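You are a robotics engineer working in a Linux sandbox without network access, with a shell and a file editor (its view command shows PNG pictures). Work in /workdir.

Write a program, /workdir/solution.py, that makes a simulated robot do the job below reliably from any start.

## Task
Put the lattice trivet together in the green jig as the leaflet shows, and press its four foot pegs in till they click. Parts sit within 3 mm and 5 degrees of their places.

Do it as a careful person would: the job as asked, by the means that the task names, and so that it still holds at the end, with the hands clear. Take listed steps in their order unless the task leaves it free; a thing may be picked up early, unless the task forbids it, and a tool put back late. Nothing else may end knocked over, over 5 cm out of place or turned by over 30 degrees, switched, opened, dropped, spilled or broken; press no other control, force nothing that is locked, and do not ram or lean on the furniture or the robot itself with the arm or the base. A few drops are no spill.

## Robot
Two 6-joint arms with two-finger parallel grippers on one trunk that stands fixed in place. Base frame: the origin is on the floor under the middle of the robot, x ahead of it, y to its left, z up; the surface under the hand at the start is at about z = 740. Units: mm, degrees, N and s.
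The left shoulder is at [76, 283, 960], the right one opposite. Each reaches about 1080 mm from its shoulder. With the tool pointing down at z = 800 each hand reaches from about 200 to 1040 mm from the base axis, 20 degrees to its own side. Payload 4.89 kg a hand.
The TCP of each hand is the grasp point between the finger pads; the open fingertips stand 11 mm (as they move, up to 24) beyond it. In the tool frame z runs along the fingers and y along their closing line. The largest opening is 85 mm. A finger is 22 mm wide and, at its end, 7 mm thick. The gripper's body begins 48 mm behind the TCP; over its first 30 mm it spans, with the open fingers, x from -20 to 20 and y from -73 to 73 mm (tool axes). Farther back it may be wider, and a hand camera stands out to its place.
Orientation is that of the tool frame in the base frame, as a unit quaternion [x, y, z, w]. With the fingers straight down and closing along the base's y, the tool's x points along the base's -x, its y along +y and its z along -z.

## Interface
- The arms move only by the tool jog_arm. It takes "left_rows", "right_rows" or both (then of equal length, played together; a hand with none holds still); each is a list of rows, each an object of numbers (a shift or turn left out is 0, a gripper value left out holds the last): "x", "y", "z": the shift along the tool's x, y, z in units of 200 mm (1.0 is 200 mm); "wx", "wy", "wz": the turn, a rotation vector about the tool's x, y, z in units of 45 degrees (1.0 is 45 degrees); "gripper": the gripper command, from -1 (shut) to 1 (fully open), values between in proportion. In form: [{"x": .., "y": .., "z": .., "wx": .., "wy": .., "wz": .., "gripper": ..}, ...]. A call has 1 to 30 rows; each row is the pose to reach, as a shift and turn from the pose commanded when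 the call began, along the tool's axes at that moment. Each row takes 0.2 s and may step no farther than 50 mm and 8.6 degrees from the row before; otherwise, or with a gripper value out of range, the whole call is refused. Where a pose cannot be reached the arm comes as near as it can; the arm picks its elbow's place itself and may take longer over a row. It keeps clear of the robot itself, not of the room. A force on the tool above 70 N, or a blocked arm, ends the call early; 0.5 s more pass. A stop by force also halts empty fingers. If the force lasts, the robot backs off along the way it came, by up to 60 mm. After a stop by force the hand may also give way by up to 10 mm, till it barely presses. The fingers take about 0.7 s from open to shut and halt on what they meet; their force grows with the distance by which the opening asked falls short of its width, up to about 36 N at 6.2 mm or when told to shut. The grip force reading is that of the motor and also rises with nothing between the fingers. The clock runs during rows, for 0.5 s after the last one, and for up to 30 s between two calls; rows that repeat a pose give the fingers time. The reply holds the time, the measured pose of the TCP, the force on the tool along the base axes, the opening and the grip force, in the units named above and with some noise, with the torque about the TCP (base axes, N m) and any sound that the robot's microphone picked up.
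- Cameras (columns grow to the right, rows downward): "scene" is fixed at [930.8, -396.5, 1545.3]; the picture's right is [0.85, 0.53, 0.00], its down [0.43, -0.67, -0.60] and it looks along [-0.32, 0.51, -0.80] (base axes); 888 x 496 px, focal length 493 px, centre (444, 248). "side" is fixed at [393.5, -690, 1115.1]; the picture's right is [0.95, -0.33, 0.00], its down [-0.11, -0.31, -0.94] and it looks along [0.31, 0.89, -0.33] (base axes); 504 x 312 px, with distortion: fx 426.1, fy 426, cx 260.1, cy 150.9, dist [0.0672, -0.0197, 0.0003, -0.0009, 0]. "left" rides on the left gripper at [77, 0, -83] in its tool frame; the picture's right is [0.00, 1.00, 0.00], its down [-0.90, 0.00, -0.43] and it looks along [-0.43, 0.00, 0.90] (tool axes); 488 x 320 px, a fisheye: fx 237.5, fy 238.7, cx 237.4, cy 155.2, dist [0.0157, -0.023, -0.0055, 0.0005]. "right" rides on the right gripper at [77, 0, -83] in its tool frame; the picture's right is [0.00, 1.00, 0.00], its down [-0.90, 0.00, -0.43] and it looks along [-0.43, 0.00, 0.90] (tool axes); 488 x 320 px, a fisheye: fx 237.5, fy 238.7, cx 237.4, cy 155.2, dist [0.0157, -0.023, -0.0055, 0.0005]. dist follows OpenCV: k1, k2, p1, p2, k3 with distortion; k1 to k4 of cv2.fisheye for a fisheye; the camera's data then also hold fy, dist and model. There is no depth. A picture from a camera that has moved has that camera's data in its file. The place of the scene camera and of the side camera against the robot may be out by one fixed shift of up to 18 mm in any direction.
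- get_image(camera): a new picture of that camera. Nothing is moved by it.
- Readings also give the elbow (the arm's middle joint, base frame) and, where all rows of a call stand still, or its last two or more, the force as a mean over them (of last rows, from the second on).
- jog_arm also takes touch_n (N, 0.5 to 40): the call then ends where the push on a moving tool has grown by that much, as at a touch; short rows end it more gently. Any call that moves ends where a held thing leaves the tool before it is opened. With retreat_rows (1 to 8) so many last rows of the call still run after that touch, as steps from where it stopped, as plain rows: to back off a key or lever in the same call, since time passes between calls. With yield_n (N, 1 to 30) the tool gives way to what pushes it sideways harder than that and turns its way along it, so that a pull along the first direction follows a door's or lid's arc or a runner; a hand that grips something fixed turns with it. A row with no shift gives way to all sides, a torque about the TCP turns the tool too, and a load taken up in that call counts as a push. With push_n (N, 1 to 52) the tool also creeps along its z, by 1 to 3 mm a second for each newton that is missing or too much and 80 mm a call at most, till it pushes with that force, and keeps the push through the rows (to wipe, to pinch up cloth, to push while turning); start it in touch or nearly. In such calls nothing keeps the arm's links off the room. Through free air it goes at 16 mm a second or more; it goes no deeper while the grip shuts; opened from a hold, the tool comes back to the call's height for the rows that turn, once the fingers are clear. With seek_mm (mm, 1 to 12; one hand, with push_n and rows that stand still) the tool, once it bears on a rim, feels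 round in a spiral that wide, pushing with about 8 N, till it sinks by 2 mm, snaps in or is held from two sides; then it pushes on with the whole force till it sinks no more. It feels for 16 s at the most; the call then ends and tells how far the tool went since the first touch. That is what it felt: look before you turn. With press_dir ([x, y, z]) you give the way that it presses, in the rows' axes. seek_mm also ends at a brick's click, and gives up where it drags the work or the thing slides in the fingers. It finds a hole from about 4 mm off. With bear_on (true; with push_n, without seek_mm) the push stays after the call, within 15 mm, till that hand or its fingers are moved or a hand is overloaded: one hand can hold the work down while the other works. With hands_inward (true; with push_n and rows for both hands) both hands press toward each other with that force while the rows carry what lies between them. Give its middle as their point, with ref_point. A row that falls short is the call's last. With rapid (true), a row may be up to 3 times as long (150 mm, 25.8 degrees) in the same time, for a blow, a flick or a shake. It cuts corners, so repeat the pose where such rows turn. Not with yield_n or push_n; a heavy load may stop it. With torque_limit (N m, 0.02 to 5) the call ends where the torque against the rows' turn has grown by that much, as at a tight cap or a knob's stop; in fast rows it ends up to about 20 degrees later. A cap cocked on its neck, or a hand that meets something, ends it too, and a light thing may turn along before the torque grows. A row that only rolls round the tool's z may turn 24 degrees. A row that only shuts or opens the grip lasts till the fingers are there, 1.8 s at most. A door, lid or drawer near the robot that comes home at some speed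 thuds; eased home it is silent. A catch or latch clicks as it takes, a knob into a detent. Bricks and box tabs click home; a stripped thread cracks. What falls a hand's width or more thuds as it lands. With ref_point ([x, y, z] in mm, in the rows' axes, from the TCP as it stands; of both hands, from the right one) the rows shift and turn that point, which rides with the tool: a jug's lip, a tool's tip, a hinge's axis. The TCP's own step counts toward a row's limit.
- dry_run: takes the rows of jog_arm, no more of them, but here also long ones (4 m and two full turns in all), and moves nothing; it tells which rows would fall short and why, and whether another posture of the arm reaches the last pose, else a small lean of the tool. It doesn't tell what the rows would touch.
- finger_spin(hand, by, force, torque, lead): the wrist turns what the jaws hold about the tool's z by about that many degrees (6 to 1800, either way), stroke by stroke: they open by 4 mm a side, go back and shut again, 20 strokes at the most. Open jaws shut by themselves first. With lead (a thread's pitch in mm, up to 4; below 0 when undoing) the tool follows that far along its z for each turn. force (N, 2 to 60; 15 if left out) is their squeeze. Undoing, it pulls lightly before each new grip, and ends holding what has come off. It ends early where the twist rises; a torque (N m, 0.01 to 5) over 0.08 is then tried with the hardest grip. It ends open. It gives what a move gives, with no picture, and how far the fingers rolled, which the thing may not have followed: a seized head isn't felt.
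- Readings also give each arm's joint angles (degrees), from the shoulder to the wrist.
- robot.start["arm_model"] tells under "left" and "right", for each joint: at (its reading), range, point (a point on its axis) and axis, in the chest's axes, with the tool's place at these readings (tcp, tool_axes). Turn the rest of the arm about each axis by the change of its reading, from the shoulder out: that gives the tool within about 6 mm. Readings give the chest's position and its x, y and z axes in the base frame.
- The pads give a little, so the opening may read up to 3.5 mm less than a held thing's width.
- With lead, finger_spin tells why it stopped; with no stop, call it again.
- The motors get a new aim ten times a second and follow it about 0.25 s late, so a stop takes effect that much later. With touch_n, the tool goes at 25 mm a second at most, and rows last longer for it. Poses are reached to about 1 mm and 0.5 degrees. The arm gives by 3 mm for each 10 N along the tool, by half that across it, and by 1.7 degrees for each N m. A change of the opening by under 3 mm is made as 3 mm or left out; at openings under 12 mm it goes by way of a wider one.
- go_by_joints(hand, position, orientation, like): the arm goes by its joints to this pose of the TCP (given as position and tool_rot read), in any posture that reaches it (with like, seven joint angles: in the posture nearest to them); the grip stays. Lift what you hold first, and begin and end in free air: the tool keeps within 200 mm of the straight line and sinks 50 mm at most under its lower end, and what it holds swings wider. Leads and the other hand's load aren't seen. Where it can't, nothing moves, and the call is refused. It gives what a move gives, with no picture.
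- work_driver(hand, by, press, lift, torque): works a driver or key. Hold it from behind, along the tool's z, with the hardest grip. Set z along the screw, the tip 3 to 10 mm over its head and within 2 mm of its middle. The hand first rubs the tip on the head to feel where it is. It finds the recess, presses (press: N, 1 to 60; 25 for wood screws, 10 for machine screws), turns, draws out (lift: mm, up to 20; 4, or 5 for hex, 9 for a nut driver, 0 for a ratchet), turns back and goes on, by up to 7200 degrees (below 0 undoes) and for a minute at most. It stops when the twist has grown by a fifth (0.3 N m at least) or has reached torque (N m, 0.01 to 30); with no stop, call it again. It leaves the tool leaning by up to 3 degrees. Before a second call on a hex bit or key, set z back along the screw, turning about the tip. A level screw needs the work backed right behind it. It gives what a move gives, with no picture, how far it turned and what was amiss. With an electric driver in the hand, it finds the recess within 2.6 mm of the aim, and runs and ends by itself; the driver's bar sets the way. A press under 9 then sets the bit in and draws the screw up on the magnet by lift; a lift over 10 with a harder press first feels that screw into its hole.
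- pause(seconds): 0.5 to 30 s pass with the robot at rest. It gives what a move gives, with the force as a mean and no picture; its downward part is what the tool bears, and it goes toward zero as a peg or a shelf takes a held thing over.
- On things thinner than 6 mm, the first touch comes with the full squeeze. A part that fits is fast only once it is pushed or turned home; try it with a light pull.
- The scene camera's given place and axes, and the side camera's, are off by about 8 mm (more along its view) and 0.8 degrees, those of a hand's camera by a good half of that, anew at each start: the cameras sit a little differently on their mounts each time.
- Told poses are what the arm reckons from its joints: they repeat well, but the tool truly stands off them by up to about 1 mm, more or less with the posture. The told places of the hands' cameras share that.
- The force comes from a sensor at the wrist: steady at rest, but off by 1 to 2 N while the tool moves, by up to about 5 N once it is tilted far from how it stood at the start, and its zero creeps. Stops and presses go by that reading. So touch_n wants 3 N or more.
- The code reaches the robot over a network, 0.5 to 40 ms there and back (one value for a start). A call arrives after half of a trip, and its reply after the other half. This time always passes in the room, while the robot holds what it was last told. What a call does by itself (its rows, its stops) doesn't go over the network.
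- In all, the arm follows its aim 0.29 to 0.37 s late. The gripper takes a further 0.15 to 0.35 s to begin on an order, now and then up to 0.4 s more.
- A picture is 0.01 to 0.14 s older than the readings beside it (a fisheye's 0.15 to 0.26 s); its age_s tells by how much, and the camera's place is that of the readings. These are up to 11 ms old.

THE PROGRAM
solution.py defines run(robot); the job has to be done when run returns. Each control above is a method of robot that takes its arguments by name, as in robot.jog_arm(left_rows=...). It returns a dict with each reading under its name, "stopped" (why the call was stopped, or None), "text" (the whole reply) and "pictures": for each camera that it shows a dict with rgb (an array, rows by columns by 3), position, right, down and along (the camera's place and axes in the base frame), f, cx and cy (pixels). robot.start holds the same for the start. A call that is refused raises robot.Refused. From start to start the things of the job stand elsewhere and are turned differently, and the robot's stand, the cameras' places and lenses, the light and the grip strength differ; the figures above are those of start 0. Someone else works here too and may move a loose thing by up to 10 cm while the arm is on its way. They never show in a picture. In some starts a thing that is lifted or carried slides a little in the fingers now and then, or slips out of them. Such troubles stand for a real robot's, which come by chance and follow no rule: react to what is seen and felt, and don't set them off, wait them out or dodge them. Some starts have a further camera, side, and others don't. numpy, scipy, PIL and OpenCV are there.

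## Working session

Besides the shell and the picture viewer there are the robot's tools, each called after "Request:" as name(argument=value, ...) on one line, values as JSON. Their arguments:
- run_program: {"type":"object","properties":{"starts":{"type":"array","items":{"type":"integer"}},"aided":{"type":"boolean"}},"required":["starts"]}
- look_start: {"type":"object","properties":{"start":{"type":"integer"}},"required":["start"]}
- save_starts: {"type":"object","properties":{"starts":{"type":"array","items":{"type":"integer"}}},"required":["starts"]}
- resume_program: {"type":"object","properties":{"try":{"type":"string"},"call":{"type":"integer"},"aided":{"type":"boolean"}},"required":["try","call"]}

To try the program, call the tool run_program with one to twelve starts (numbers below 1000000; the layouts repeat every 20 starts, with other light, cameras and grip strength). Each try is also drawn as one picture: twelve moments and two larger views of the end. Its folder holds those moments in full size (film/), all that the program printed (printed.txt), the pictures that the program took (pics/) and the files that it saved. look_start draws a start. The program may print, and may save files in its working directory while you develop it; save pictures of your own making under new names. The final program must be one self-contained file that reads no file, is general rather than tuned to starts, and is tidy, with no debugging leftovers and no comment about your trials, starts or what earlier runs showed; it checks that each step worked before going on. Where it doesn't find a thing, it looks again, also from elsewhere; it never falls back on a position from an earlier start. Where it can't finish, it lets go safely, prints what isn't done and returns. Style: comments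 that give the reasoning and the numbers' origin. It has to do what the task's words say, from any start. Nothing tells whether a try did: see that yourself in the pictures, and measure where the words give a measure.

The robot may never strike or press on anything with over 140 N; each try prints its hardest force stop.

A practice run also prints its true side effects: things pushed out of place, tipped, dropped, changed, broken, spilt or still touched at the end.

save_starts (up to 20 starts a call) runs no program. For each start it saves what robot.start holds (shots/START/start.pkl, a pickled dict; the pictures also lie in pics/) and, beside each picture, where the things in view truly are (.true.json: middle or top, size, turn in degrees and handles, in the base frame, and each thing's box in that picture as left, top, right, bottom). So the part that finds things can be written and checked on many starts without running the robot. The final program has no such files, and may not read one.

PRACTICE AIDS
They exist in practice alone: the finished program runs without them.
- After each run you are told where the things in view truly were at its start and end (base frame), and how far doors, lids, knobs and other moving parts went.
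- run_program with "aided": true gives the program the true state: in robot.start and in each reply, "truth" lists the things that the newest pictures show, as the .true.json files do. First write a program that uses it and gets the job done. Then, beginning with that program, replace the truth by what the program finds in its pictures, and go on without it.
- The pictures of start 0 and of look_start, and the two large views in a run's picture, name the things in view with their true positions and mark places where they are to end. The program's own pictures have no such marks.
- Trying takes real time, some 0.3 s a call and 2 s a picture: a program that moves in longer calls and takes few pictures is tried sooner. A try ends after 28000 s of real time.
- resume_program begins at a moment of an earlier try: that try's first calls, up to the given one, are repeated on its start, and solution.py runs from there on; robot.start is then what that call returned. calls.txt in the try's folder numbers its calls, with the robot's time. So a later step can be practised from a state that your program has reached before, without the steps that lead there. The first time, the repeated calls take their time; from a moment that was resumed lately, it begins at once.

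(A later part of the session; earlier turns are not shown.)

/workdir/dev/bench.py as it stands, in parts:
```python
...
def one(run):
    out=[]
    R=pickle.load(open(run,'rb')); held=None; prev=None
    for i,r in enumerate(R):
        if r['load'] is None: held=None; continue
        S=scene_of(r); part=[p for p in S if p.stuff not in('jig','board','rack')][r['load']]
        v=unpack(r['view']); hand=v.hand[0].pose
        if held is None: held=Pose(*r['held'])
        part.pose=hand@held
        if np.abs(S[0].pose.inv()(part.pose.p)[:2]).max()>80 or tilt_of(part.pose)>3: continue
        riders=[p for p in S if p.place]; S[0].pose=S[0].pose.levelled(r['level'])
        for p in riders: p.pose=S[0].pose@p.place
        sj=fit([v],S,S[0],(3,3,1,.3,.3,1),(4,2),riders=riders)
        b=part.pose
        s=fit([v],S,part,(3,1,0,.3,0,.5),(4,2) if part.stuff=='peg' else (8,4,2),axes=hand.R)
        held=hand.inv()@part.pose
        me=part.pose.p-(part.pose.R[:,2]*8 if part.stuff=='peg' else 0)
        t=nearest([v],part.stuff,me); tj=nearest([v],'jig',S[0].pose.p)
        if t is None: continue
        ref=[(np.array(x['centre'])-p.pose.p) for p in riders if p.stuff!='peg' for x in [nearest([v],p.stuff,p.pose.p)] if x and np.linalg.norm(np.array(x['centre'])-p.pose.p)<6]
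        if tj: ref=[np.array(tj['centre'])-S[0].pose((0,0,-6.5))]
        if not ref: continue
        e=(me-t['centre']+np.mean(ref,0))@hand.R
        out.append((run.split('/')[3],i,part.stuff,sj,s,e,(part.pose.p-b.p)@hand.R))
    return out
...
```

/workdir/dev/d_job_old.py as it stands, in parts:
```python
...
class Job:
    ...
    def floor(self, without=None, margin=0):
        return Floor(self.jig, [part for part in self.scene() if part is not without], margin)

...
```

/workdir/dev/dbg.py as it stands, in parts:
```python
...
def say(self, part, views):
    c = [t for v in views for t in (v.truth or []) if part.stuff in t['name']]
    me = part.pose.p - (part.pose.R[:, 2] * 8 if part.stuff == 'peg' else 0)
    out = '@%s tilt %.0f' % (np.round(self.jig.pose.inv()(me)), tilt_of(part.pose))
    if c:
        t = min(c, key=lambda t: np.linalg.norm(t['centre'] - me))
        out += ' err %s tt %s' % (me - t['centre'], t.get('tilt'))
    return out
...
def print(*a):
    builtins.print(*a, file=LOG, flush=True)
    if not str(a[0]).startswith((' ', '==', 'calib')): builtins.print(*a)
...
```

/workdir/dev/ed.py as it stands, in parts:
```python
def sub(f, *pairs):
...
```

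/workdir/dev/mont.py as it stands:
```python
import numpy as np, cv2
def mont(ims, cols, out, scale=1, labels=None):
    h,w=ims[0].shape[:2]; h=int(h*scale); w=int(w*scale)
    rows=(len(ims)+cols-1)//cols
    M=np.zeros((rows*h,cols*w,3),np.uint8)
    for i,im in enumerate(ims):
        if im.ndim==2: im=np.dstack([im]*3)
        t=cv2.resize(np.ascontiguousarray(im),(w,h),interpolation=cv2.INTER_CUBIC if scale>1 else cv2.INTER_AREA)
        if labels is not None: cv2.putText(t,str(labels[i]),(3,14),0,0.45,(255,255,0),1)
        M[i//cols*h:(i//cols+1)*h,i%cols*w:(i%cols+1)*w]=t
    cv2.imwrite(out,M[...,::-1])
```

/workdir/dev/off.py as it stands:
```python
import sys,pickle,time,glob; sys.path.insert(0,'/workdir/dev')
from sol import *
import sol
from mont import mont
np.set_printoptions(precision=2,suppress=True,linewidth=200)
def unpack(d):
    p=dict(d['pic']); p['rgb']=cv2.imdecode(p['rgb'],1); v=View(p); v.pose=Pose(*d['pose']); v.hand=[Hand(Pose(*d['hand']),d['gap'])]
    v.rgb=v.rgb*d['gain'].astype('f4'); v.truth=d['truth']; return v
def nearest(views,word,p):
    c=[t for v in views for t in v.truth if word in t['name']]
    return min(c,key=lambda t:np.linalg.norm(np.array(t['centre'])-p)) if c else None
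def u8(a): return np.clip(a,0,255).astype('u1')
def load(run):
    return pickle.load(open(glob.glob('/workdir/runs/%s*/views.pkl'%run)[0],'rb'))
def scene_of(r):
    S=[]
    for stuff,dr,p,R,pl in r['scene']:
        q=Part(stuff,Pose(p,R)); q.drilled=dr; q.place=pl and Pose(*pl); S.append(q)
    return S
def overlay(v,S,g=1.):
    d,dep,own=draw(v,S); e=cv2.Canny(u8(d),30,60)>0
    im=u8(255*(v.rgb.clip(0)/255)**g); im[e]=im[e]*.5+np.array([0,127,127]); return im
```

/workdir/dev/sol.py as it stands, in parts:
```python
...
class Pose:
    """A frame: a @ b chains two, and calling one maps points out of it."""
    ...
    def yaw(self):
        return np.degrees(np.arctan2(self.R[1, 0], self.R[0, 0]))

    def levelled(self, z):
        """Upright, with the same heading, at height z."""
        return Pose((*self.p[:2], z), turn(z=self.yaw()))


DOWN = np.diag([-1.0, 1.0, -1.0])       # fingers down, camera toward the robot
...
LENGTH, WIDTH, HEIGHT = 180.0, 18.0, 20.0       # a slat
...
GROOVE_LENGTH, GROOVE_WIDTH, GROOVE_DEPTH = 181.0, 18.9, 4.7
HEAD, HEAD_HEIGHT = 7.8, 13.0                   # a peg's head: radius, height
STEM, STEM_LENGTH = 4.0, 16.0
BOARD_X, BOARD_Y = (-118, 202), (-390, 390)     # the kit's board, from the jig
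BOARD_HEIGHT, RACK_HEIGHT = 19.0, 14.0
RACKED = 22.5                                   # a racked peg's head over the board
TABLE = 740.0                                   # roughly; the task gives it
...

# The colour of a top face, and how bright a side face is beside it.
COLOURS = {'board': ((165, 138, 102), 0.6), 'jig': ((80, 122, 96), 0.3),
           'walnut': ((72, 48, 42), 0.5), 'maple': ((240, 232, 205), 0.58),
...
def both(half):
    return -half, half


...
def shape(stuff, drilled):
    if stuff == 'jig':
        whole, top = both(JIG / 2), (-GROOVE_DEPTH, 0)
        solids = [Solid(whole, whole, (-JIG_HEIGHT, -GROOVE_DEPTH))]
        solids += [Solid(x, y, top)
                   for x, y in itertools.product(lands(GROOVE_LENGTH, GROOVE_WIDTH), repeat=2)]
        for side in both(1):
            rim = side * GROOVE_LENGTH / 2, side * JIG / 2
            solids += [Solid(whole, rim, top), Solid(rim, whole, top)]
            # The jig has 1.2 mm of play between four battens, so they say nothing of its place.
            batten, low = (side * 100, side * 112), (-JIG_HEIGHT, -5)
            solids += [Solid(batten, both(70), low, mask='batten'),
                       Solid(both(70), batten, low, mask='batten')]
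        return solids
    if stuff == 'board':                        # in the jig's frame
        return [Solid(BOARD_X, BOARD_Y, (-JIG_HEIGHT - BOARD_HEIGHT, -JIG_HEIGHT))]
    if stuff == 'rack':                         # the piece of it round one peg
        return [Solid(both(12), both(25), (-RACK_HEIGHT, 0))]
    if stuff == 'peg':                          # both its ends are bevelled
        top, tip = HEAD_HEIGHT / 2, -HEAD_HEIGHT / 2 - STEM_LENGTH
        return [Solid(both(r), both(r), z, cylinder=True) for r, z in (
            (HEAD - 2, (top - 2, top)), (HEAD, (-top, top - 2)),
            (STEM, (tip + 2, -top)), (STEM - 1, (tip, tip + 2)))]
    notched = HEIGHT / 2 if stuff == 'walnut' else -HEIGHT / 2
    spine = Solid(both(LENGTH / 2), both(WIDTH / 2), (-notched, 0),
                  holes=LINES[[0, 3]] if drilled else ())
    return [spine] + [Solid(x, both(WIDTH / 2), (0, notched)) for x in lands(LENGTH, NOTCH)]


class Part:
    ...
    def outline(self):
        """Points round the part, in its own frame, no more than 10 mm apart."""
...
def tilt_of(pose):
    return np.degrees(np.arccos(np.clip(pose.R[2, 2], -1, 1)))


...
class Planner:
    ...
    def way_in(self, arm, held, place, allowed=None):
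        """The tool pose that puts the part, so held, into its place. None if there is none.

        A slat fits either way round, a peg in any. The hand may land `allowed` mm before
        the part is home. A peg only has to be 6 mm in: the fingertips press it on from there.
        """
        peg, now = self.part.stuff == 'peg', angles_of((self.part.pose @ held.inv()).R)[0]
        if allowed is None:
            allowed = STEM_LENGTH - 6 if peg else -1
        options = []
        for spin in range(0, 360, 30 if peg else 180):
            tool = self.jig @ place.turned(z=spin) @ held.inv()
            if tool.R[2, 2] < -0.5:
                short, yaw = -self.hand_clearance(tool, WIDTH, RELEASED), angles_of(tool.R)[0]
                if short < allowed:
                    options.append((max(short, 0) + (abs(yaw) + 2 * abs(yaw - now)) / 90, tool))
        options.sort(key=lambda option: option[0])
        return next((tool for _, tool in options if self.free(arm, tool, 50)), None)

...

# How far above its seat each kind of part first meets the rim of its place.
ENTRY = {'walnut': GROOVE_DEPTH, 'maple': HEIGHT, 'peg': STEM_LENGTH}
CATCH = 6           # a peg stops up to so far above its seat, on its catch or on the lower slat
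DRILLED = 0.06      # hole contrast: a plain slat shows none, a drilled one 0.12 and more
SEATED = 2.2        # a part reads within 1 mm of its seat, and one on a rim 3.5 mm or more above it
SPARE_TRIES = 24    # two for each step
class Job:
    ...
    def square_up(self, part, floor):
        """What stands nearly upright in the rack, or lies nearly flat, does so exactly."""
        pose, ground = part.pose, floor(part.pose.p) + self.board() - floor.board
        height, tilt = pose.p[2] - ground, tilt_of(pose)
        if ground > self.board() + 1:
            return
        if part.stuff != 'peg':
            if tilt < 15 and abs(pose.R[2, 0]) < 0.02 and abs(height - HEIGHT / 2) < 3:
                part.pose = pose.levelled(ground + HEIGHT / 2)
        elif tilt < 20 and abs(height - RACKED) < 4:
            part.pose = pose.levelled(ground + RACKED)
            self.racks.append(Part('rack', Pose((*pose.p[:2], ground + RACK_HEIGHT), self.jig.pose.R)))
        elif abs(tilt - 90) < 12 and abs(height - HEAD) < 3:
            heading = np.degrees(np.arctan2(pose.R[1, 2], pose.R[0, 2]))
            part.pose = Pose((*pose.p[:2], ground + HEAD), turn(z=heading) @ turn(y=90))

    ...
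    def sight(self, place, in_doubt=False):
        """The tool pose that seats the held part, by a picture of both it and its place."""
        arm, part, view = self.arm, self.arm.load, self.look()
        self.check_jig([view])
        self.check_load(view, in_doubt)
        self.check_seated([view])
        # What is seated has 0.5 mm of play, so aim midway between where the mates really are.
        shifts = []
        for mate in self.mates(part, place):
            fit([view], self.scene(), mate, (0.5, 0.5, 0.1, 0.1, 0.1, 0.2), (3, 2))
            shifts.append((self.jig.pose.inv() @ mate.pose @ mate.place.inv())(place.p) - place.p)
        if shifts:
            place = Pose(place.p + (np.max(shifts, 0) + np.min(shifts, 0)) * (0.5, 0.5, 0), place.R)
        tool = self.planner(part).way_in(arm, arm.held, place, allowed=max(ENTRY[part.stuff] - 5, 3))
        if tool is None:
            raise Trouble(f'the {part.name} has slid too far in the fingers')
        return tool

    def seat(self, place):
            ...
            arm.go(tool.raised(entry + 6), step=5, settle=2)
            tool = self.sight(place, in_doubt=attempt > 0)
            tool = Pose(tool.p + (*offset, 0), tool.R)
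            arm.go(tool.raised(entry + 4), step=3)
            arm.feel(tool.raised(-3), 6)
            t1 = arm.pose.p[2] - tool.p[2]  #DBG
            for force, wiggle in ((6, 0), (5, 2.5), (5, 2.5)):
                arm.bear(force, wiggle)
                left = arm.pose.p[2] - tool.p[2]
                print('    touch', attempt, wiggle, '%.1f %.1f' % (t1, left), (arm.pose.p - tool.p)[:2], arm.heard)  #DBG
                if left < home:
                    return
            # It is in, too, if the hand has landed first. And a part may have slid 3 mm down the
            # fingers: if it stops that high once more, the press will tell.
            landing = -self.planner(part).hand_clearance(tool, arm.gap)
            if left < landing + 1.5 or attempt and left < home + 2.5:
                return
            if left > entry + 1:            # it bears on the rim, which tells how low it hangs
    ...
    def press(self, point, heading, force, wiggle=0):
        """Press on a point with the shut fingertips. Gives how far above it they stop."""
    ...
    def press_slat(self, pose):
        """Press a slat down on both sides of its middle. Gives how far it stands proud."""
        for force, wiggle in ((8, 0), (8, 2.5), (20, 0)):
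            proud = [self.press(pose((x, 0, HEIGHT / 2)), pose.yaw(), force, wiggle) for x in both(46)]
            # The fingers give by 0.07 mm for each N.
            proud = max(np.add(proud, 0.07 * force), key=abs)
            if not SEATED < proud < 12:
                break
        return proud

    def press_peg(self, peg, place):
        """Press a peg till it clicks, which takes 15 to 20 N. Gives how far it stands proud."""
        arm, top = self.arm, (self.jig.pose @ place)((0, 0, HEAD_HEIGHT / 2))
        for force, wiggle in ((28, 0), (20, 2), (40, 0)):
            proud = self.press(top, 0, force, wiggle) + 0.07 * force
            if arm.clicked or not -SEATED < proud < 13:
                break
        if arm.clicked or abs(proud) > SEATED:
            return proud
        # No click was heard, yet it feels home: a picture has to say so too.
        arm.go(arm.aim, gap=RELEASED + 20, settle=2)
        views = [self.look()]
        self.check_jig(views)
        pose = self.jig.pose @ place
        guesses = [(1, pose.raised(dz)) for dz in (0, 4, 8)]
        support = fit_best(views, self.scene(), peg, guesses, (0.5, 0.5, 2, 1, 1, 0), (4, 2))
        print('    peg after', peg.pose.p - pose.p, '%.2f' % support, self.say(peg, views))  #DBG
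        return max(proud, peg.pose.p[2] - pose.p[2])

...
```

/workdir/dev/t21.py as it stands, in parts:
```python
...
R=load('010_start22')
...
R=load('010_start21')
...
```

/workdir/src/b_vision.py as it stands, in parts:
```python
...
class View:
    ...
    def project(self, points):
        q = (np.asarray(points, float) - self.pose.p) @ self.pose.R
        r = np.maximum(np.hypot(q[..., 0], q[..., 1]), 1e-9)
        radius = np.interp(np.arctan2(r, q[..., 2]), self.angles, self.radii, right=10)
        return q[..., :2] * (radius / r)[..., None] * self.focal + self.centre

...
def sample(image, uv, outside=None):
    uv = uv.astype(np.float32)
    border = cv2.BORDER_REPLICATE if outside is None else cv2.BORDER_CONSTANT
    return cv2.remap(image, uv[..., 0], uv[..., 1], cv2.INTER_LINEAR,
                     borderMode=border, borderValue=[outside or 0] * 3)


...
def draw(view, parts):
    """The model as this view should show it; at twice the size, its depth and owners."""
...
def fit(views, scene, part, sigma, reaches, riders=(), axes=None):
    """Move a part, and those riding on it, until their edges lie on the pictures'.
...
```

View /tmp/a.png

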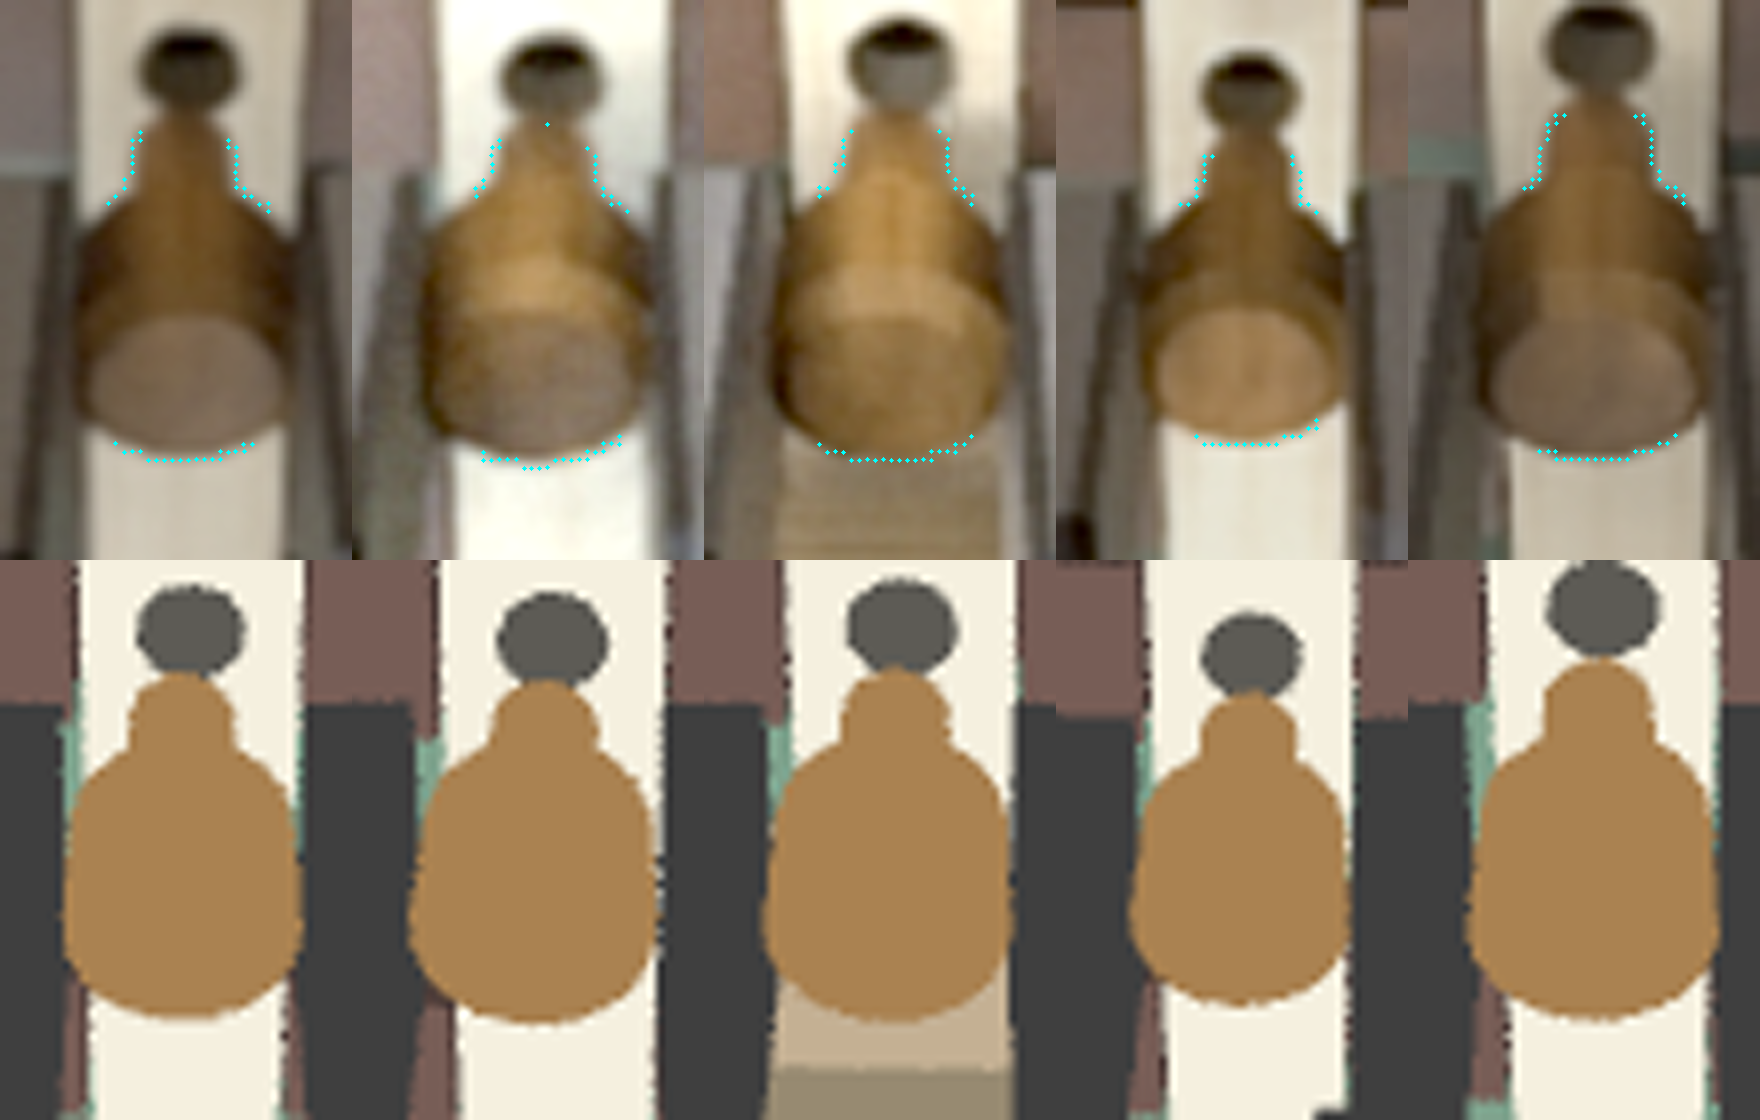

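```bash
cd /workdir/dev; cat > t26.py <<'E'
from off import *
import multiprocessing as mp
def one(run):
    out=[]
    for i,r in enumerate(pickle.load(open(run,'rb'))):
        if r['load'] is None: continue
        S=scene_of(r); part=[p for p in S if p.stuff not in('jig','board','rack')][r['load']]
        if part.stuff!='peg' or tilt_of(part.pose)>3: continue
        v=unpack(r['view']); riders=[p for p in S if p.place]; S[0].pose=S[0].pose.levelled(r['level'])
        for p in riders: p.pose=S[0].pose@p.place
        fit([v],S,S[0],(3,3,1,.3,.3,1),(4,2),riders=riders)
        ref=[(np.array(x['centre'])-p.pose.p) for p in riders if p.stuff!='peg' for x in [nearest([v],p.stuff,p.pose.p)] if x and np.linalg.norm(np.array(x['centre'])-p.pose.p)<6]
        t=nearest([v],'peg',part.pose.p); c=np.array(t['centre'],float); c[2]=(c[2]+sum(t['foot_top_z']))/3
        d=np.mean(ref,0)
        hand=v.hand[0].pose; dz=d[2]; d[2]=0
        part.pose=Pose(c+(0,0,8)-d,hand.R@DOWN)
        # mean picture on the plane through the peg's axis that faces the camera
        y,s=np.meshgrid(np.arange(-12,12,.1),np.arange(-24,14,.1)); 
        ray=part.pose.p-v.pose.p; ray/=np.linalg.norm(ray); up=np.cross(hand.R[:,1],ray); up*=np.sign(up[2])
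        P=part.pose.p+y[...,None]*hand.R[:,1]+s[...,None]*up
        out.append((sample(v.rgb,v.project(P)),sample(cv2.GaussianBlur(draw(v,S)[0],None,.9),v.project(P)),dz,np.degrees(np.arccos(-ray[2]))))
    return out
if __name__=='__main__':
    with mp.Pool(2) as P: O=sum(P.map(one,sorted(glob.glob('/workdir/runs/012*/views.pkl')),1),[])
    print(len(O),np.mean([o[2] for o in O]),np.mean([o[3] for o in O]))
    A,B=[np.mean([o[k] for o in O],0) for k in (0,1)]
    ims=[cv2.resize(u8(255*(a/255)**.7),None,fx=2.5,fy=2.5) for a in (A,B)]
    g=cv2.cvtColor(cv2.GaussianBlur(ims[1],None,3),cv2.COLOR_RGB2HSV)[...,1]; e=cv2.Canny(u8((g>85)*255),50,100)>0
    o=ims[0].copy(); o[e]=(0,255,255)
    cv2.imwrite('/tmp/a.png',np.hstack(ims+[o])[...,::-1])
    for a in (A,B):
        p=a[:,112:128].mean((1,2)); gr=np.gradient(p); k=330+np.argmax(gr[330-60:])-60; print('far edge',-24+k*.1)
E
OMP_NUM_THREADS=1 python3 t26.py
```

```text
96 -0.33717668184549804 37.17224162356671
far edge 8.899999999999999
far edge 8.800000000000004
```

View /tmp/a.png

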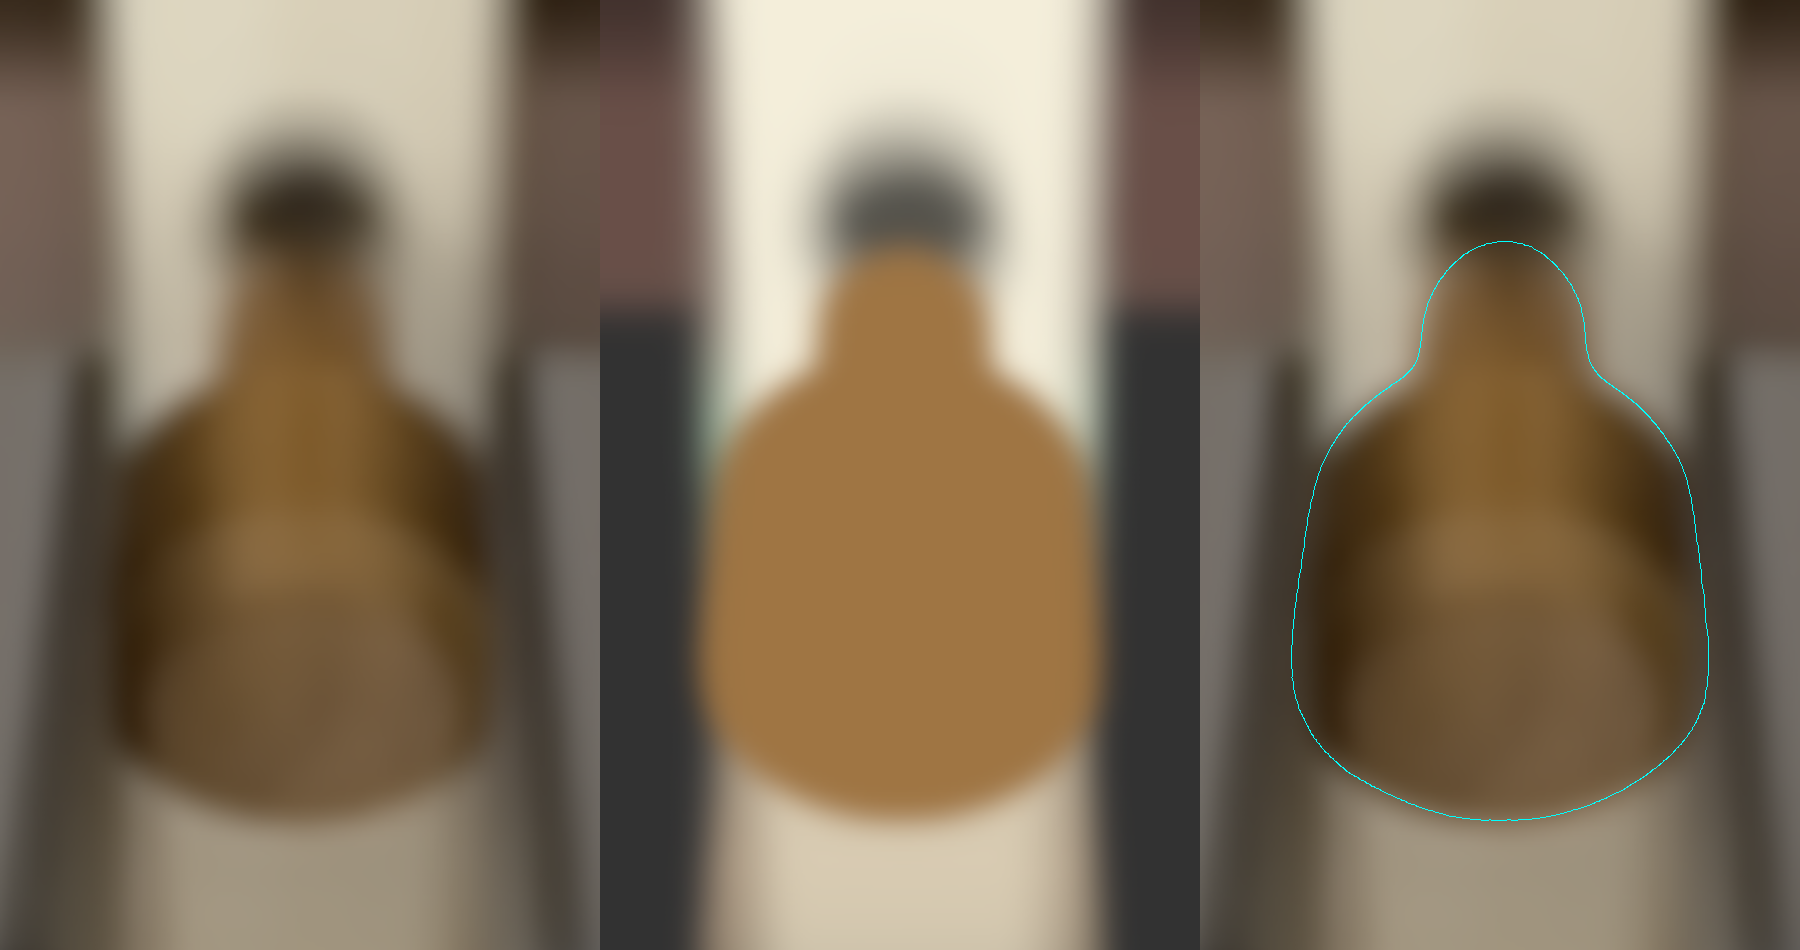

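```bash
cd /workdir/dev; python3 - <<'E'
from ed import sub
sub('a_model.py',"HEAD, HEAD_HEIGHT = 7.8, 13.0 ","HEAD, HEAD_HEIGHT = 7.9, 12.0 ","STEM, STEM_LENGTH = 4.0, 16.0","STEM, STEM_LENGTH = 4.0, 17.0","RACKED = 22.5","RACKED = 23.0",
"""            (HEAD - 2, (top - 2, top)), (HEAD, (-top, top - 2)),
            (STEM, (tip + 2, -top)), (STEM - 1, (tip, tip + 2)))]""",
"""            (HEAD - 1.8, (top - 3, top)), (HEAD, (-top, top - 3)),
            (STEM, (tip + 3, -top)), (STEM - 1.5, (tip, tip + 3)))]""")
E
sed -i 's/part.pose.R\[:,2\]\*8 if/part.pose.R[:,2]*8.5 if/; s/        if held is None: held=Pose(\*r\[.held.\])/        if held is None: held=Pose(*r["held"]).nudged((0,0,.5*(part.stuff=="peg" and run<"\/workdir\/runs\/013"),0,0,0))/' bench.py
sed -i 's/c+(0,0,8)-d/c+(0,0,8.5)-d/' t26.py; sed -i 's/\[:, 2\] \* 8 if/[:, 2] * 8.5 if/' dbg.py
cd ..; cat src/[a-z]_*.py > dev/sol.py; cd dev; export OMP_NUM_THREADS=1;  python3 bench.py b 012; python3 t26.py
python3 - <<'E'
import glob,re,numpy as np
S={'slat':[],'peg':[]}
for f in glob.glob('/workdir/runs/012*/log.txt'):
    for l in open(f):
        if l.startswith('=='): k='peg' if 'peg' in l else 'slat'
        m=re.match(r'\s+press (\S+) \S+ \[(.*)\]',l)
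        if m: S[k].append((float(m[1]),float(m[2].split(',')[2])))
for k,a in S.items():
    a=np.array(a); a=a[a[:,0]<2.5]; print(k,len(a),np.percentile(a[:,0],[0,5,50,95,100]),np.percentile(a[:,1],[0,5,50,95,100]), np.polyfit(a[:,1],a[:,0],1))
E
```

```text
jig [0.67 0.73 0.79 0.88]
walnut 96 96 support [0.48 0.51 0.54 0.71] mean [-0.23 -0.12 -0.04] sd [0.39 0.47 0.53] max [1.11 1.27 1.56] 95% [0.9  0.98 1.31]
maple 101 93 support [0.9  0.91 0.98 1.  ] mean [-0.17 -0.18 -0.06] sd [0.46 0.4  0.47] max [1.29 1.35 1.44] 95% [1.02 0.94 0.97]
peg 96 96 support [0.44 0.45 0.5  0.9 ] mean [-0.74 -0.09  0.14] sd [0.64 0.4  0.56] max [2.23 1.23 1.51] 95% [1.85 0.7  1.25]
96 -0.33721862199083424 37.30785883731593
far edge 8.600000000000001
far edge 8.5
slat 193 [-1.6 -1.3 -0.6  0.2  0.5] [ 4.3   7.16  8.9  10.54 20.5 ] [ 0.01867645 -0.72753445]
peg 48 [-2.9  -2.53 -1.8  -1.1  -0.9 ] [14.7  15.8  17.05 18.   19.2 ] [ 0.02077584 -2.10788102]
```

View /tmp/a.png

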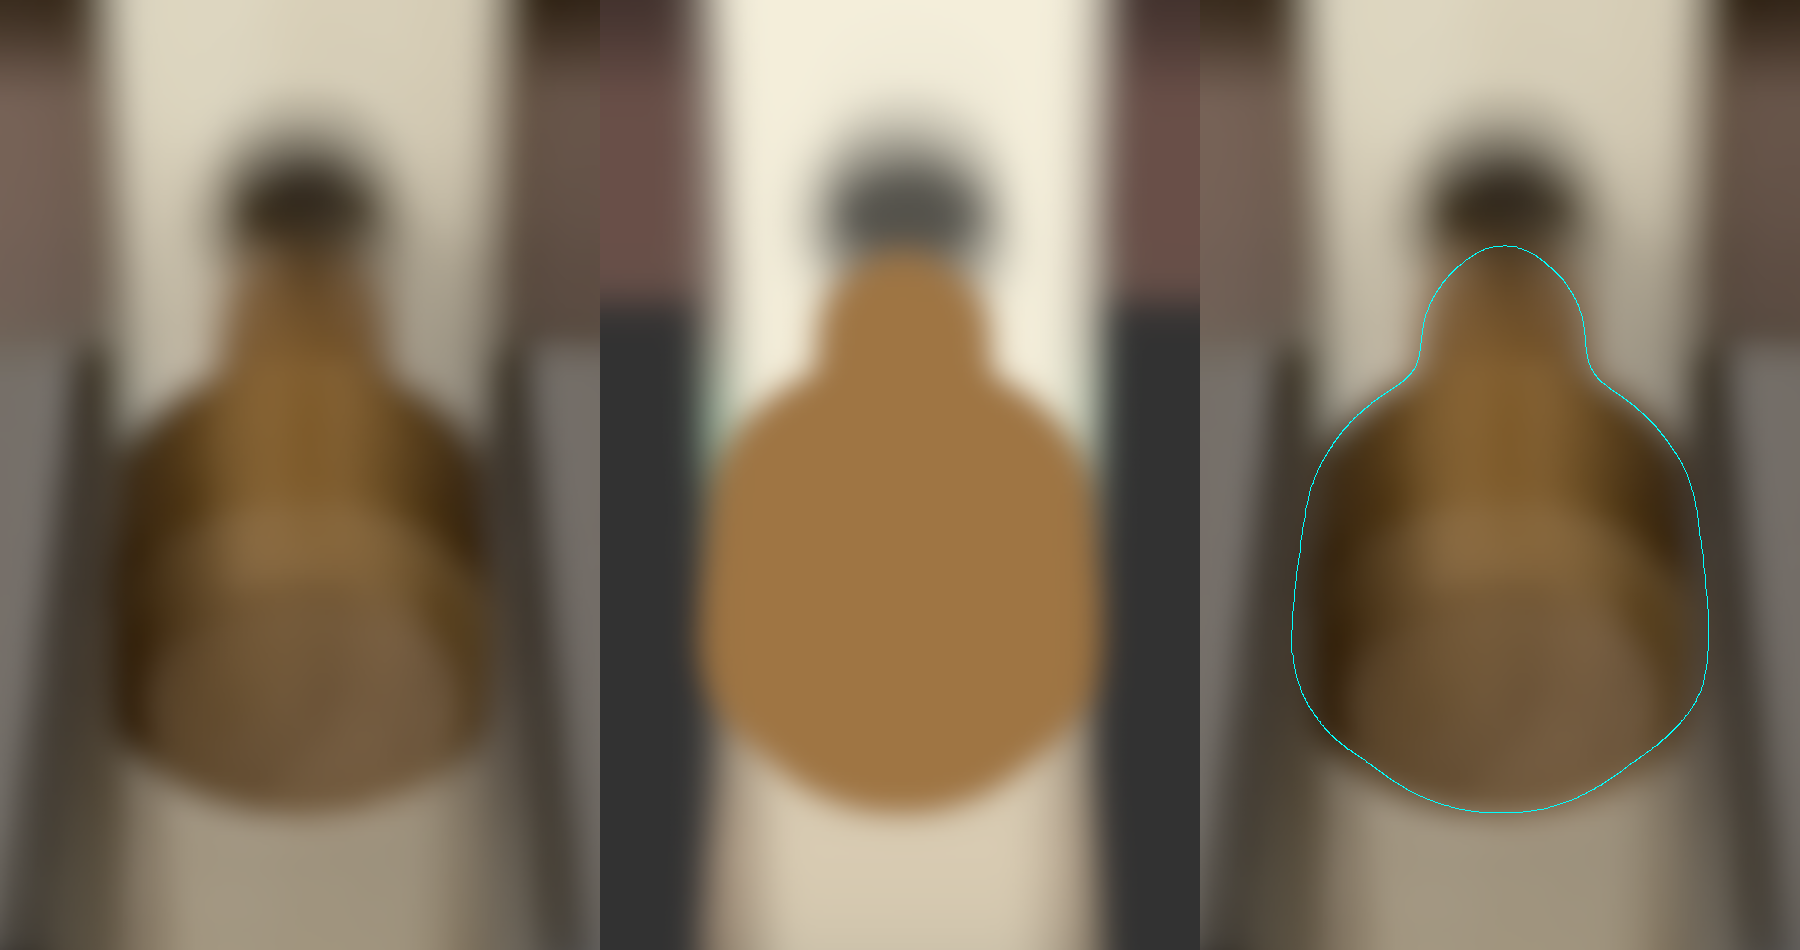

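```bash
cd /workdir/dev; python3 - <<'E'
from ed import sub
sub('a_model.py',"HEAD, HEAD_HEIGHT = 7.9, 12.0 ","HEAD, HEAD_HEIGHT = 7.8, 12.0 ",
"""            (HEAD - 1.8, (top - 3, top)), (HEAD, (-top, top - 3)),
""","""            (HEAD - 1.3, (top - 1, top)), (HEAD - 0.6, (top - 2, top - 1)), (HEAD, (-top, top - 2)),
""")
sub('d_plan.py',"""        A slat fits either way round, a peg in any. The hand may land `allowed` mm before
        the part is home. A peg only has to be 6 mm in: the fingertips press it on from there.
""","""        A slat fits either way round, a peg in any. The hand may land `allowed` mm before
        the part is home. A peg only has to be started: the fingertips press it on from there.
""","allowed = STEM_LENGTH - 6 if peg else -1","allowed = GUIDED['peg'] - 1 if peg else -1")
sub('a_model.py',"""
# The colour of a top face,""","""
# How far above its seat each kind of part first meets the rim of its place,
# and from how far above it the place surely guides it.
ENTRY = {'walnut': GROOVE_DEPTH, 'maple': HEIGHT, 'peg': STEM_LENGTH}
GUIDED = {'walnut': 3, 'maple': 5, 'peg': 11}

# The colour of a top face,""")
sub('e_job.py',"""# How far above its seat each kind of part first meets the rim of its place.
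ENTRY = {'walnut': GROOVE_DEPTH, 'maple': HEIGHT, 'peg': STEM_LENGTH}
""","","allowed=max(ENTRY[part.stuff] - 5, 3))","allowed=GUIDED[part.stuff])",
"""        left = arm.pose.p[2] - tool.p[2]
        print('    press""","""        left = arm.pose.p[2] - tool.p[2] + 0.7              # the shut fingertips give that much
        print('    press""",
"""            proud = [self.press(pose((x, 0, HEIGHT / 2)), pose.yaw(), force, wiggle) for x in both(46)]
            # The fingers give by 0.07 mm for each N.
            proud = max(np.add(proud, 0.07 * force), key=abs)
""","""            proud = max((self.press(pose((x, 0, HEIGHT / 2)), pose.yaw(), force, wiggle) for x in both(46)), key=abs)
""",
"self.press(top, 0, force, wiggle) + 0.07 * force","self.press(top, 0, force, wiggle)",
"# a part reads within 1 mm of its seat, and one on a rim 3.5 mm or more above it","# touch is true to 1.2 mm, and the lowest rim is 4 mm above a seat",
"""        if part.stuff != 'peg':
            if tilt < 15 and abs(pose.R[2, 0]) < 0.02 and abs(height - HEIGHT / 2) < 3:
""","""        if part.stuff != 'peg':
            propped = abs(pose.R[2, 0]) > 0.02 and floor(pose(part.outline())).max() > floor(pose.p)
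            if tilt < 15 and not propped and abs(height - HEIGHT / 2) < 6:
""")
E
cd ..; cat src/[a-z]_*.py > dev/sol.py; cd dev; export OMP_NUM_THREADS=1;  python3 bench.py b 012 011; cat t21.py; python3 t21.py 2>&1 | cut -c1-170
```

```text
jig [0.67 0.73 0.79 0.88]
walnut 187 181 support [0.2  0.5  0.54 0.69] mean [-0.24 -0.1  -0.02] sd [0.37 0.57 0.49] max [1.11 4.26 1.56] 95% [0.86 0.96 0.93]
maple 198 185 support [0.86 0.91 0.97 1.  ] mean [-0.12 -0.13 -0.14] sd [0.51 0.41 0.48] max [1.3  1.35 1.5 ] 95% [1.03 0.91 1.18]
peg 175 175 support [0.36 0.43 0.5  0.9 ] mean [-0.35 -0.13  0.1 ] sd [0.64 0.48 0.54] max [1.97 1.28 1.52] 95% [1.41 0.94 1.15]
from t12 import *
R=load('010_start22')
for i in (24,27,30,45,48,51,54): redo(R,[i,i+1,i+2],'walnut')
R=load('010_start21')
for i in (62,65,70,73): redo(R,[i,i+1,i+2],'peg')
for run,ids in (('011_start41',(58,67)),('011_start49',(52,55)),('011_start46',(47,50)),('011_start45',(56,59))):
    R=load(run)
    for i in ids: redo(R,[i,i+1,i+2],'peg')
[24, 25, 26] [('0.81', array([-48., 192.,   4.])), ('0.22', array([ 94., 245.,   4.])), ('0.21', array([-103.,   -4.,   17.]))] 3.1s
    identify walnut 0.93 778/2806 @[-48. 191.   1.] tilt 4 err [-0.2 -0.2 -0.9] tt 3 roll -3 -0.0004418613475600951
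      8.8s
[27, 28, 29] [('0.78', array([-49., 191.,   4.])), ('0.23', array([ 95., 248.,   4.])), ('0.16', array([-102.,   13.,   35.]))] 3.1s
    identify walnut 0.93 890/3046 @[-48. 191.   1.] tilt 3 err [-0.4 -0.1 -0.6] tt 3 roll -1 -0.04441129761382172
      9.0s
[30, 31, 32] [('0.79', array([-49., 192.,   4.])), ('0.23', array([ 95., 244.,   4.])), ('0.16', array([-103.,    6.,   23.]))] 3.1s
    identify walnut 0.90 905/2983 @[-49. 191.   0.] tilt 5 err [-0.5 -0.3 -0.9] tt 3 roll -3 -0.06680011533077795
      8.9s
[45, 46, 47] [('0.74', array([-128.,  267.,  -15.])), ('0.23', array([ 78., 248.,  17.])), ('0.17', array([-18., 116.,   4.]))] 2.6s
    identify walnut 0.82 1004/2945 @[-128.  267.  -24.] tilt 0 err [ 0.   0.  -0.9] tt 0 roll -0 -0.049132351593161254
      5.2s
[48, 49, 50] [('0.90', array([-130.,  267.,  -15.])), ('0.23', array([ 60., 250.,  23.])), ('0.22', array([ 32., 251.,  42.]))] 2.4s
    identify walnut 0.82 1188/3189 @[-128.  267.  -23.] tilt 3 err [-0.1 -0.1 -0.7] tt 0 roll 3 -0.08239023301925742
      5.6s
[51, 52, 53] [('0.90', array([-130.,  267.,  -15.])), ('0.25', array([ 64., 249.,  23.])), ('0.24', array([ 40., 251.,  42.]))] 2.4s
    identify walnut 0.81 1356/3209 @[-129.  267.  -24.] tilt 3 err [-0.4  0.1 -1.3] tt 0 roll 3 -0.0785219152084824
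      5.2s
[54, 55, 56] [('0.89', array([-130.,  267.,  -15.])), ('0.24', array([ 64., 250.,  23.])), ('0.23', array([ 40., 252.,  42.]))] 2.8s
    identify walnut 0.88 1343/3235 @[-128.  267.  -24.] tilt 3 err [-0.1  0.  -1.3] tt 0 roll 3 -0.07215406168085473
      6.6s
[62, 63, 64] [('0.85', array([-104., -229.,   -1.])), ('0.27', array([-116., -103.,   42.])), ('0.27', array([ -70., -108.,    5.]))] 0.4s
    identify peg 0.79 213/317 @[-103. -235.   -5.] tilt 92 err [-0.3 -1.1 -0.5] tt 90 roll 92 False
      4.0s
[65, 66, 67] [('0.88', array([-103., -227.,   -1.])), ('0.29', array([-121., -117.,   42.])), ('0.28', array([ -33., -229.,   42.]))] 0.4s
    identify peg 0.82 209/307 @[-103. -235.   -4.] tilt 92 err [-0.1 -0.9  0. ] tt 90 roll 92 False
      4.5s
[70, 71, 72] [('0.87', array([   2., -199.,   -2.])), ('0.28', array([-66., -77.,  36.])), ('0.28', array([ -64., -111.,    5.]))] 0.3s
    identify peg 0.85 232/319 @[   2. -191.   -5.] tilt 91 err [-0.   0.   0.3] tt 90 roll 91 False
      3.1s
[73, 74, 75] [('0.88', array([   1., -199.,   -2.])), ('0.28', array([ -55., -121.,   23.])), ('0.26', array([-105.,  -83.,   -2.]))] 0.4s
    identify peg 0.83 209/310 @[   2. -191.   -5.] tilt 90 err [-0.   0.1  0.6] tt 90 roll 90 False
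      4.0s
[58, 59, 60] [('0.63', array([ 43., -43.,  11.])), ('0.31', array([107.,  13.,  36.])), ('0.29', array([-77., -63.,  41.]))] 0.5s
    identify peg 0.68 200/268 @[ 45. -43.  16.] tilt 179 err [ 0.1 -0.1  0.9] tt 180 roll -179 False
      8.5s
[67, 68, 69] [('0.59', array([ 46., -44.,  17.])), ('0.31', array([-102.,  -34.,   41.])), ('0.28', array([102., -60.,   5.]))] 0.6s
    identify peg 0.51 181/265 @[ 45. -44.  16.] tilt 178 err [ 0.9 -1.   1.8] tt 180 roll -179 False
      8.5s
[52, 53, 54] [('0.90', array([  5., -40.,  16.])), ('0.30', array([167.,  74.,  -1.])), ('0.29', array([141.,  80.,  23.]))] 0.5s
    identify peg 0.67 213/281 @[  2. -44.  10.] tilt 46 err [ 0.1 -1.3 -0.1] tt 49 roll 45 False
      7.6s
[55, 56, 57] [('0.85', array([  5., -39.,  16.])), ('0.32', array([  56., -111.,   28.])), ('0.28', array([101.,  -8.,   4.]))] 0.5s
    identify peg 0.42 185/274 @[  2. -43.  10.] tilt 49 err [ 0.8  0.1 -0.4] tt 49 roll 49 False
      6.0s
[47, 48, 49] [('0.86', array([133., -69.,   5.])), ('0.33', array([109.,   5.,  43.])), ('0.29', array([151.,  27.,  24.]))] 0.3s
    identify peg 0.79 202/299 @[125. -70.   3.] tilt 56 err [-0.1 -0.1  0.6] tt 60 roll 55 False
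      3.9s
[50, 51, 52] [('0.90', array([133., -69.,   5.])), ('0.28', array([  13., -125.,   42.])), ('0.27', array([143.,  63.,  24.]))] 0.3s
    identify peg 0.72 174/273 @[125. -69.   3.] tilt 58 err [-0.3  0.1  0.5] tt 60 roll 58 False
      4.3s
[56, 57, 58] [('0.78', array([ 78., -69.,  37.])), ('0.32', array([109.,   6.,  43.])), ('0.28', array([-84., -63.,  36.]))] 0.4s
    identify peg 0.82 164/261 @[ 79. -69.  31.] tilt 1 err [-0.5  0.3 -0.2] tt 0 roll -0 False
      5.1s
[59, 60, 61] [('0.82', array([ 79., -69.,  37.])), ('0.31', array([ -40., -114.,   24.])), ('0.30', array([47., 75., 30.]))] 0.4s
    identify peg 0.79 149/238 @[ 79. -69.  30.] tilt 0 err [-0.8  0.4 -0.3] tt 0 roll -0 False
      5.5s
```

```bash
cd /workdir/dev; python3 - <<'E'
from off import *
O=pickle.load(open('/tmp/bench_b.pkl','rb'))
for o in O:
    if o[2]!='peg' and (o[4]<0.5 or abs(o[5]).max()>1.5) or o[2]=='peg' and (o[4]<0.42 or abs(o[5]).max()>1.7): print(o)
E
```

```text
('011_start40', 19, 'walnut', 0.8186528497409327, 0.20077220077220076, array([-0.25,  4.26, -0.28]), array([-0.2 , -0.05,  0.  ]))
('011_start43', 29, 'walnut', 1.0, 0.6023738872403561, array([-0.16,  0.46, -1.79]), array([-0.44,  0.19,  0.  ]))
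('011_start43', 30, 'walnut', 1.0, 0.6192592592592593, array([ 0.17, -0.17, -1.78]), array([ 0.02, -0.01,  0.  ]))
('011_start43', 44, 'walnut', 0.7991816178785017, 0.5165016501650165, array([-0.55,  0.42, -1.89]), array([-0.04,  0.04,  0.  ]))
('011_start44', 22, 'walnut', 0.8985959438377535, 0.4899328859060403, array([ 0.28, -0.75, -0.58]), array([-0.05, -0.18,  0.  ]))
('011_start44', 43, 'peg', 0.8621206444361184, 0.3829787234042553, array([-0.23, -1.09, -0.8 ]), array([0.04, 0.01, 0.  ]))
('011_start45', 23, 'walnut', 0.9993131868131868, 0.618348623853211, array([ 0.72, -0.03, -1.63]), array([0.24, 0.3 , 0.  ]))
('011_start47', 37, 'maple', 0.852836176120587, 1.0, array([-0.23, -0.25, -1.5 ]), array([-0.16,  0.07,  0.  ]))
('011_start48', 26, 'walnut', 0.9798365122615804, 0.6303680981595092, array([ 0.23, -0.38,  2.79]), array([-0.07, -0.12, -0.  ]))
('011_start48', 27, 'walnut', 0.9934282584884995, 0.6447166921898928, array([ 0.3 , -0.03,  2.49]), array([ 0.01,  0.  , -0.  ]))
('011_start49', 38, 'maple', 0.8843220338983051, 1.0, array([-0.38, -0.17, -2.9 ]), array([-0.41,  0.07,  0.  ]))
('011_start49', 39, 'maple', 0.899617184176946, 1.0, array([-0.54,  0.18, -3.3 ]), array([0.04, 0.02, 0.  ]))
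('011_start49', 40, 'maple', 0.8859686307757524, 0.9643916913946587, array([-0.01, -0.63, -2.88]), array([-0.09, -0.01,  0.  ]))
('011_start50', 67, 'peg', 0.841635687732342, 0.3584905660377358, array([ 0.38,  0.09, -0.48]), array([-0.11, -0.02,  0.  ]))
('011_start52', 45, 'maple', 0.8988216172287687, 1.0, array([-0.66, -0.57, -2.67]), array([-0.29,  0.04,  0.  ]))
('011_start52', 46, 'maple', 0.8929725363489499, 0.957983193277311, array([ 0.55, -0.95, -2.82]), array([0.32, 0.06, 0.  ]))
('011_start52', 55, 'peg', 0.900196463654224, 0.48, array([-1.86,  0.16,  0.44]), array([-1.26, -0.02, -0.  ]))
('012_start60', 21, 'walnut', 0.9699115044247788, 0.5642201834862385, array([-0.54,  0.38, -1.56]), array([ 0.18, -0.14,  0.  ]))
('012_start60', 36, 'maple', 0.819613135402609, 0.9061784897025171, array([-0.86,  0.02, -2.54]), array([-0.18,  0.03,  0.  ]))
('012_start60', 37, 'maple', 0.7970948706309577, 0.9172413793103448, array([-0.67, -0.02, -2.56]), array([-0.01,  0.01,  0.  ]))
('012_start60', 38, 'maple', 0.8004484304932735, 0.929384965831435, array([-0.27, -0.88, -2.62]), array([0.02, 0.01, 0.  ]))
('012_start60', 44, 'peg', 0.9371822803195352, 0.5925925925925926, array([-1.79,  0.29,  0.83]), array([-0.2,  0. , -0. ]))
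('012_start64', 46, 'maple', 0.7920883164673413, 1.0, array([-0.28,  1.07, -3.61]), array([-0.02,  0.22,  0.  ]))
('012_start64', 47, 'maple', 0.7704545454545455, 1.0, array([-0.46,  1.  , -3.29]), array([-0.09, -0.02,  0.  ]))
('012_start65', 29, 'walnut', 0.8652123100895988, 0.7054673721340388, array([ 0.64,  0.45, -1.53]), array([0.31, 0.26, 0.  ]))
('012_start65', 30, 'walnut', 0.8498669707335614, 0.7150442477876107, array([ 0.76,  0.76, -1.55]), array([0.  , 0.05, 0.  ]))
('012_start65', 61, 'peg', 0.96690734055355, 0.9777777777777777, array([-1.73, -0.01,  0.83]), array([-0.06, -0.02,  0.  ]))
('012_start65', 66, 'peg', 0.8731196860693263, 0.9574468085106383, array([-1.81, -0.39,  0.67]), array([-0.29,  0.08, -0.  ]))
('012_start65', 67, 'peg', 0.8744336569579289, 1.0, array([-1.97,  0.45,  0.88]), array([-0.02,  0.03, -0.  ]))
('012_start68', 41, 'maple', 0.8505154639175257, 0.9024943310657596, array([-0.42,  0.57, -2.89]), array([-0.31, -0.08,  0.  ]))
('012_start68', 42, 'maple', 0.830622009569378, 0.9115646258503401, array([-0.41,  0.52, -2.78]), array([-0.08,  0.01,  0.  ]))
('012_start68', 43, 'maple', 0.8460816518066635, 0.9435665914221218, array([ 0.54, -0.86, -2.52]), array([0.05, 0.07, 0.  ]))
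('012_start69', 21, 'walnut', 0.907258064516129, 0.4877675840978593, array([-0.56, -0.19,  0.1 ]), array([-0.  ,  0.12,  0.  ]))
('012_start69', 22, 'walnut', 0.9008313539192399, 0.475968992248062, array([-0.61,  0.38,  0.4 ]), array([ 0.  , -0.01,  0.  ]))
```

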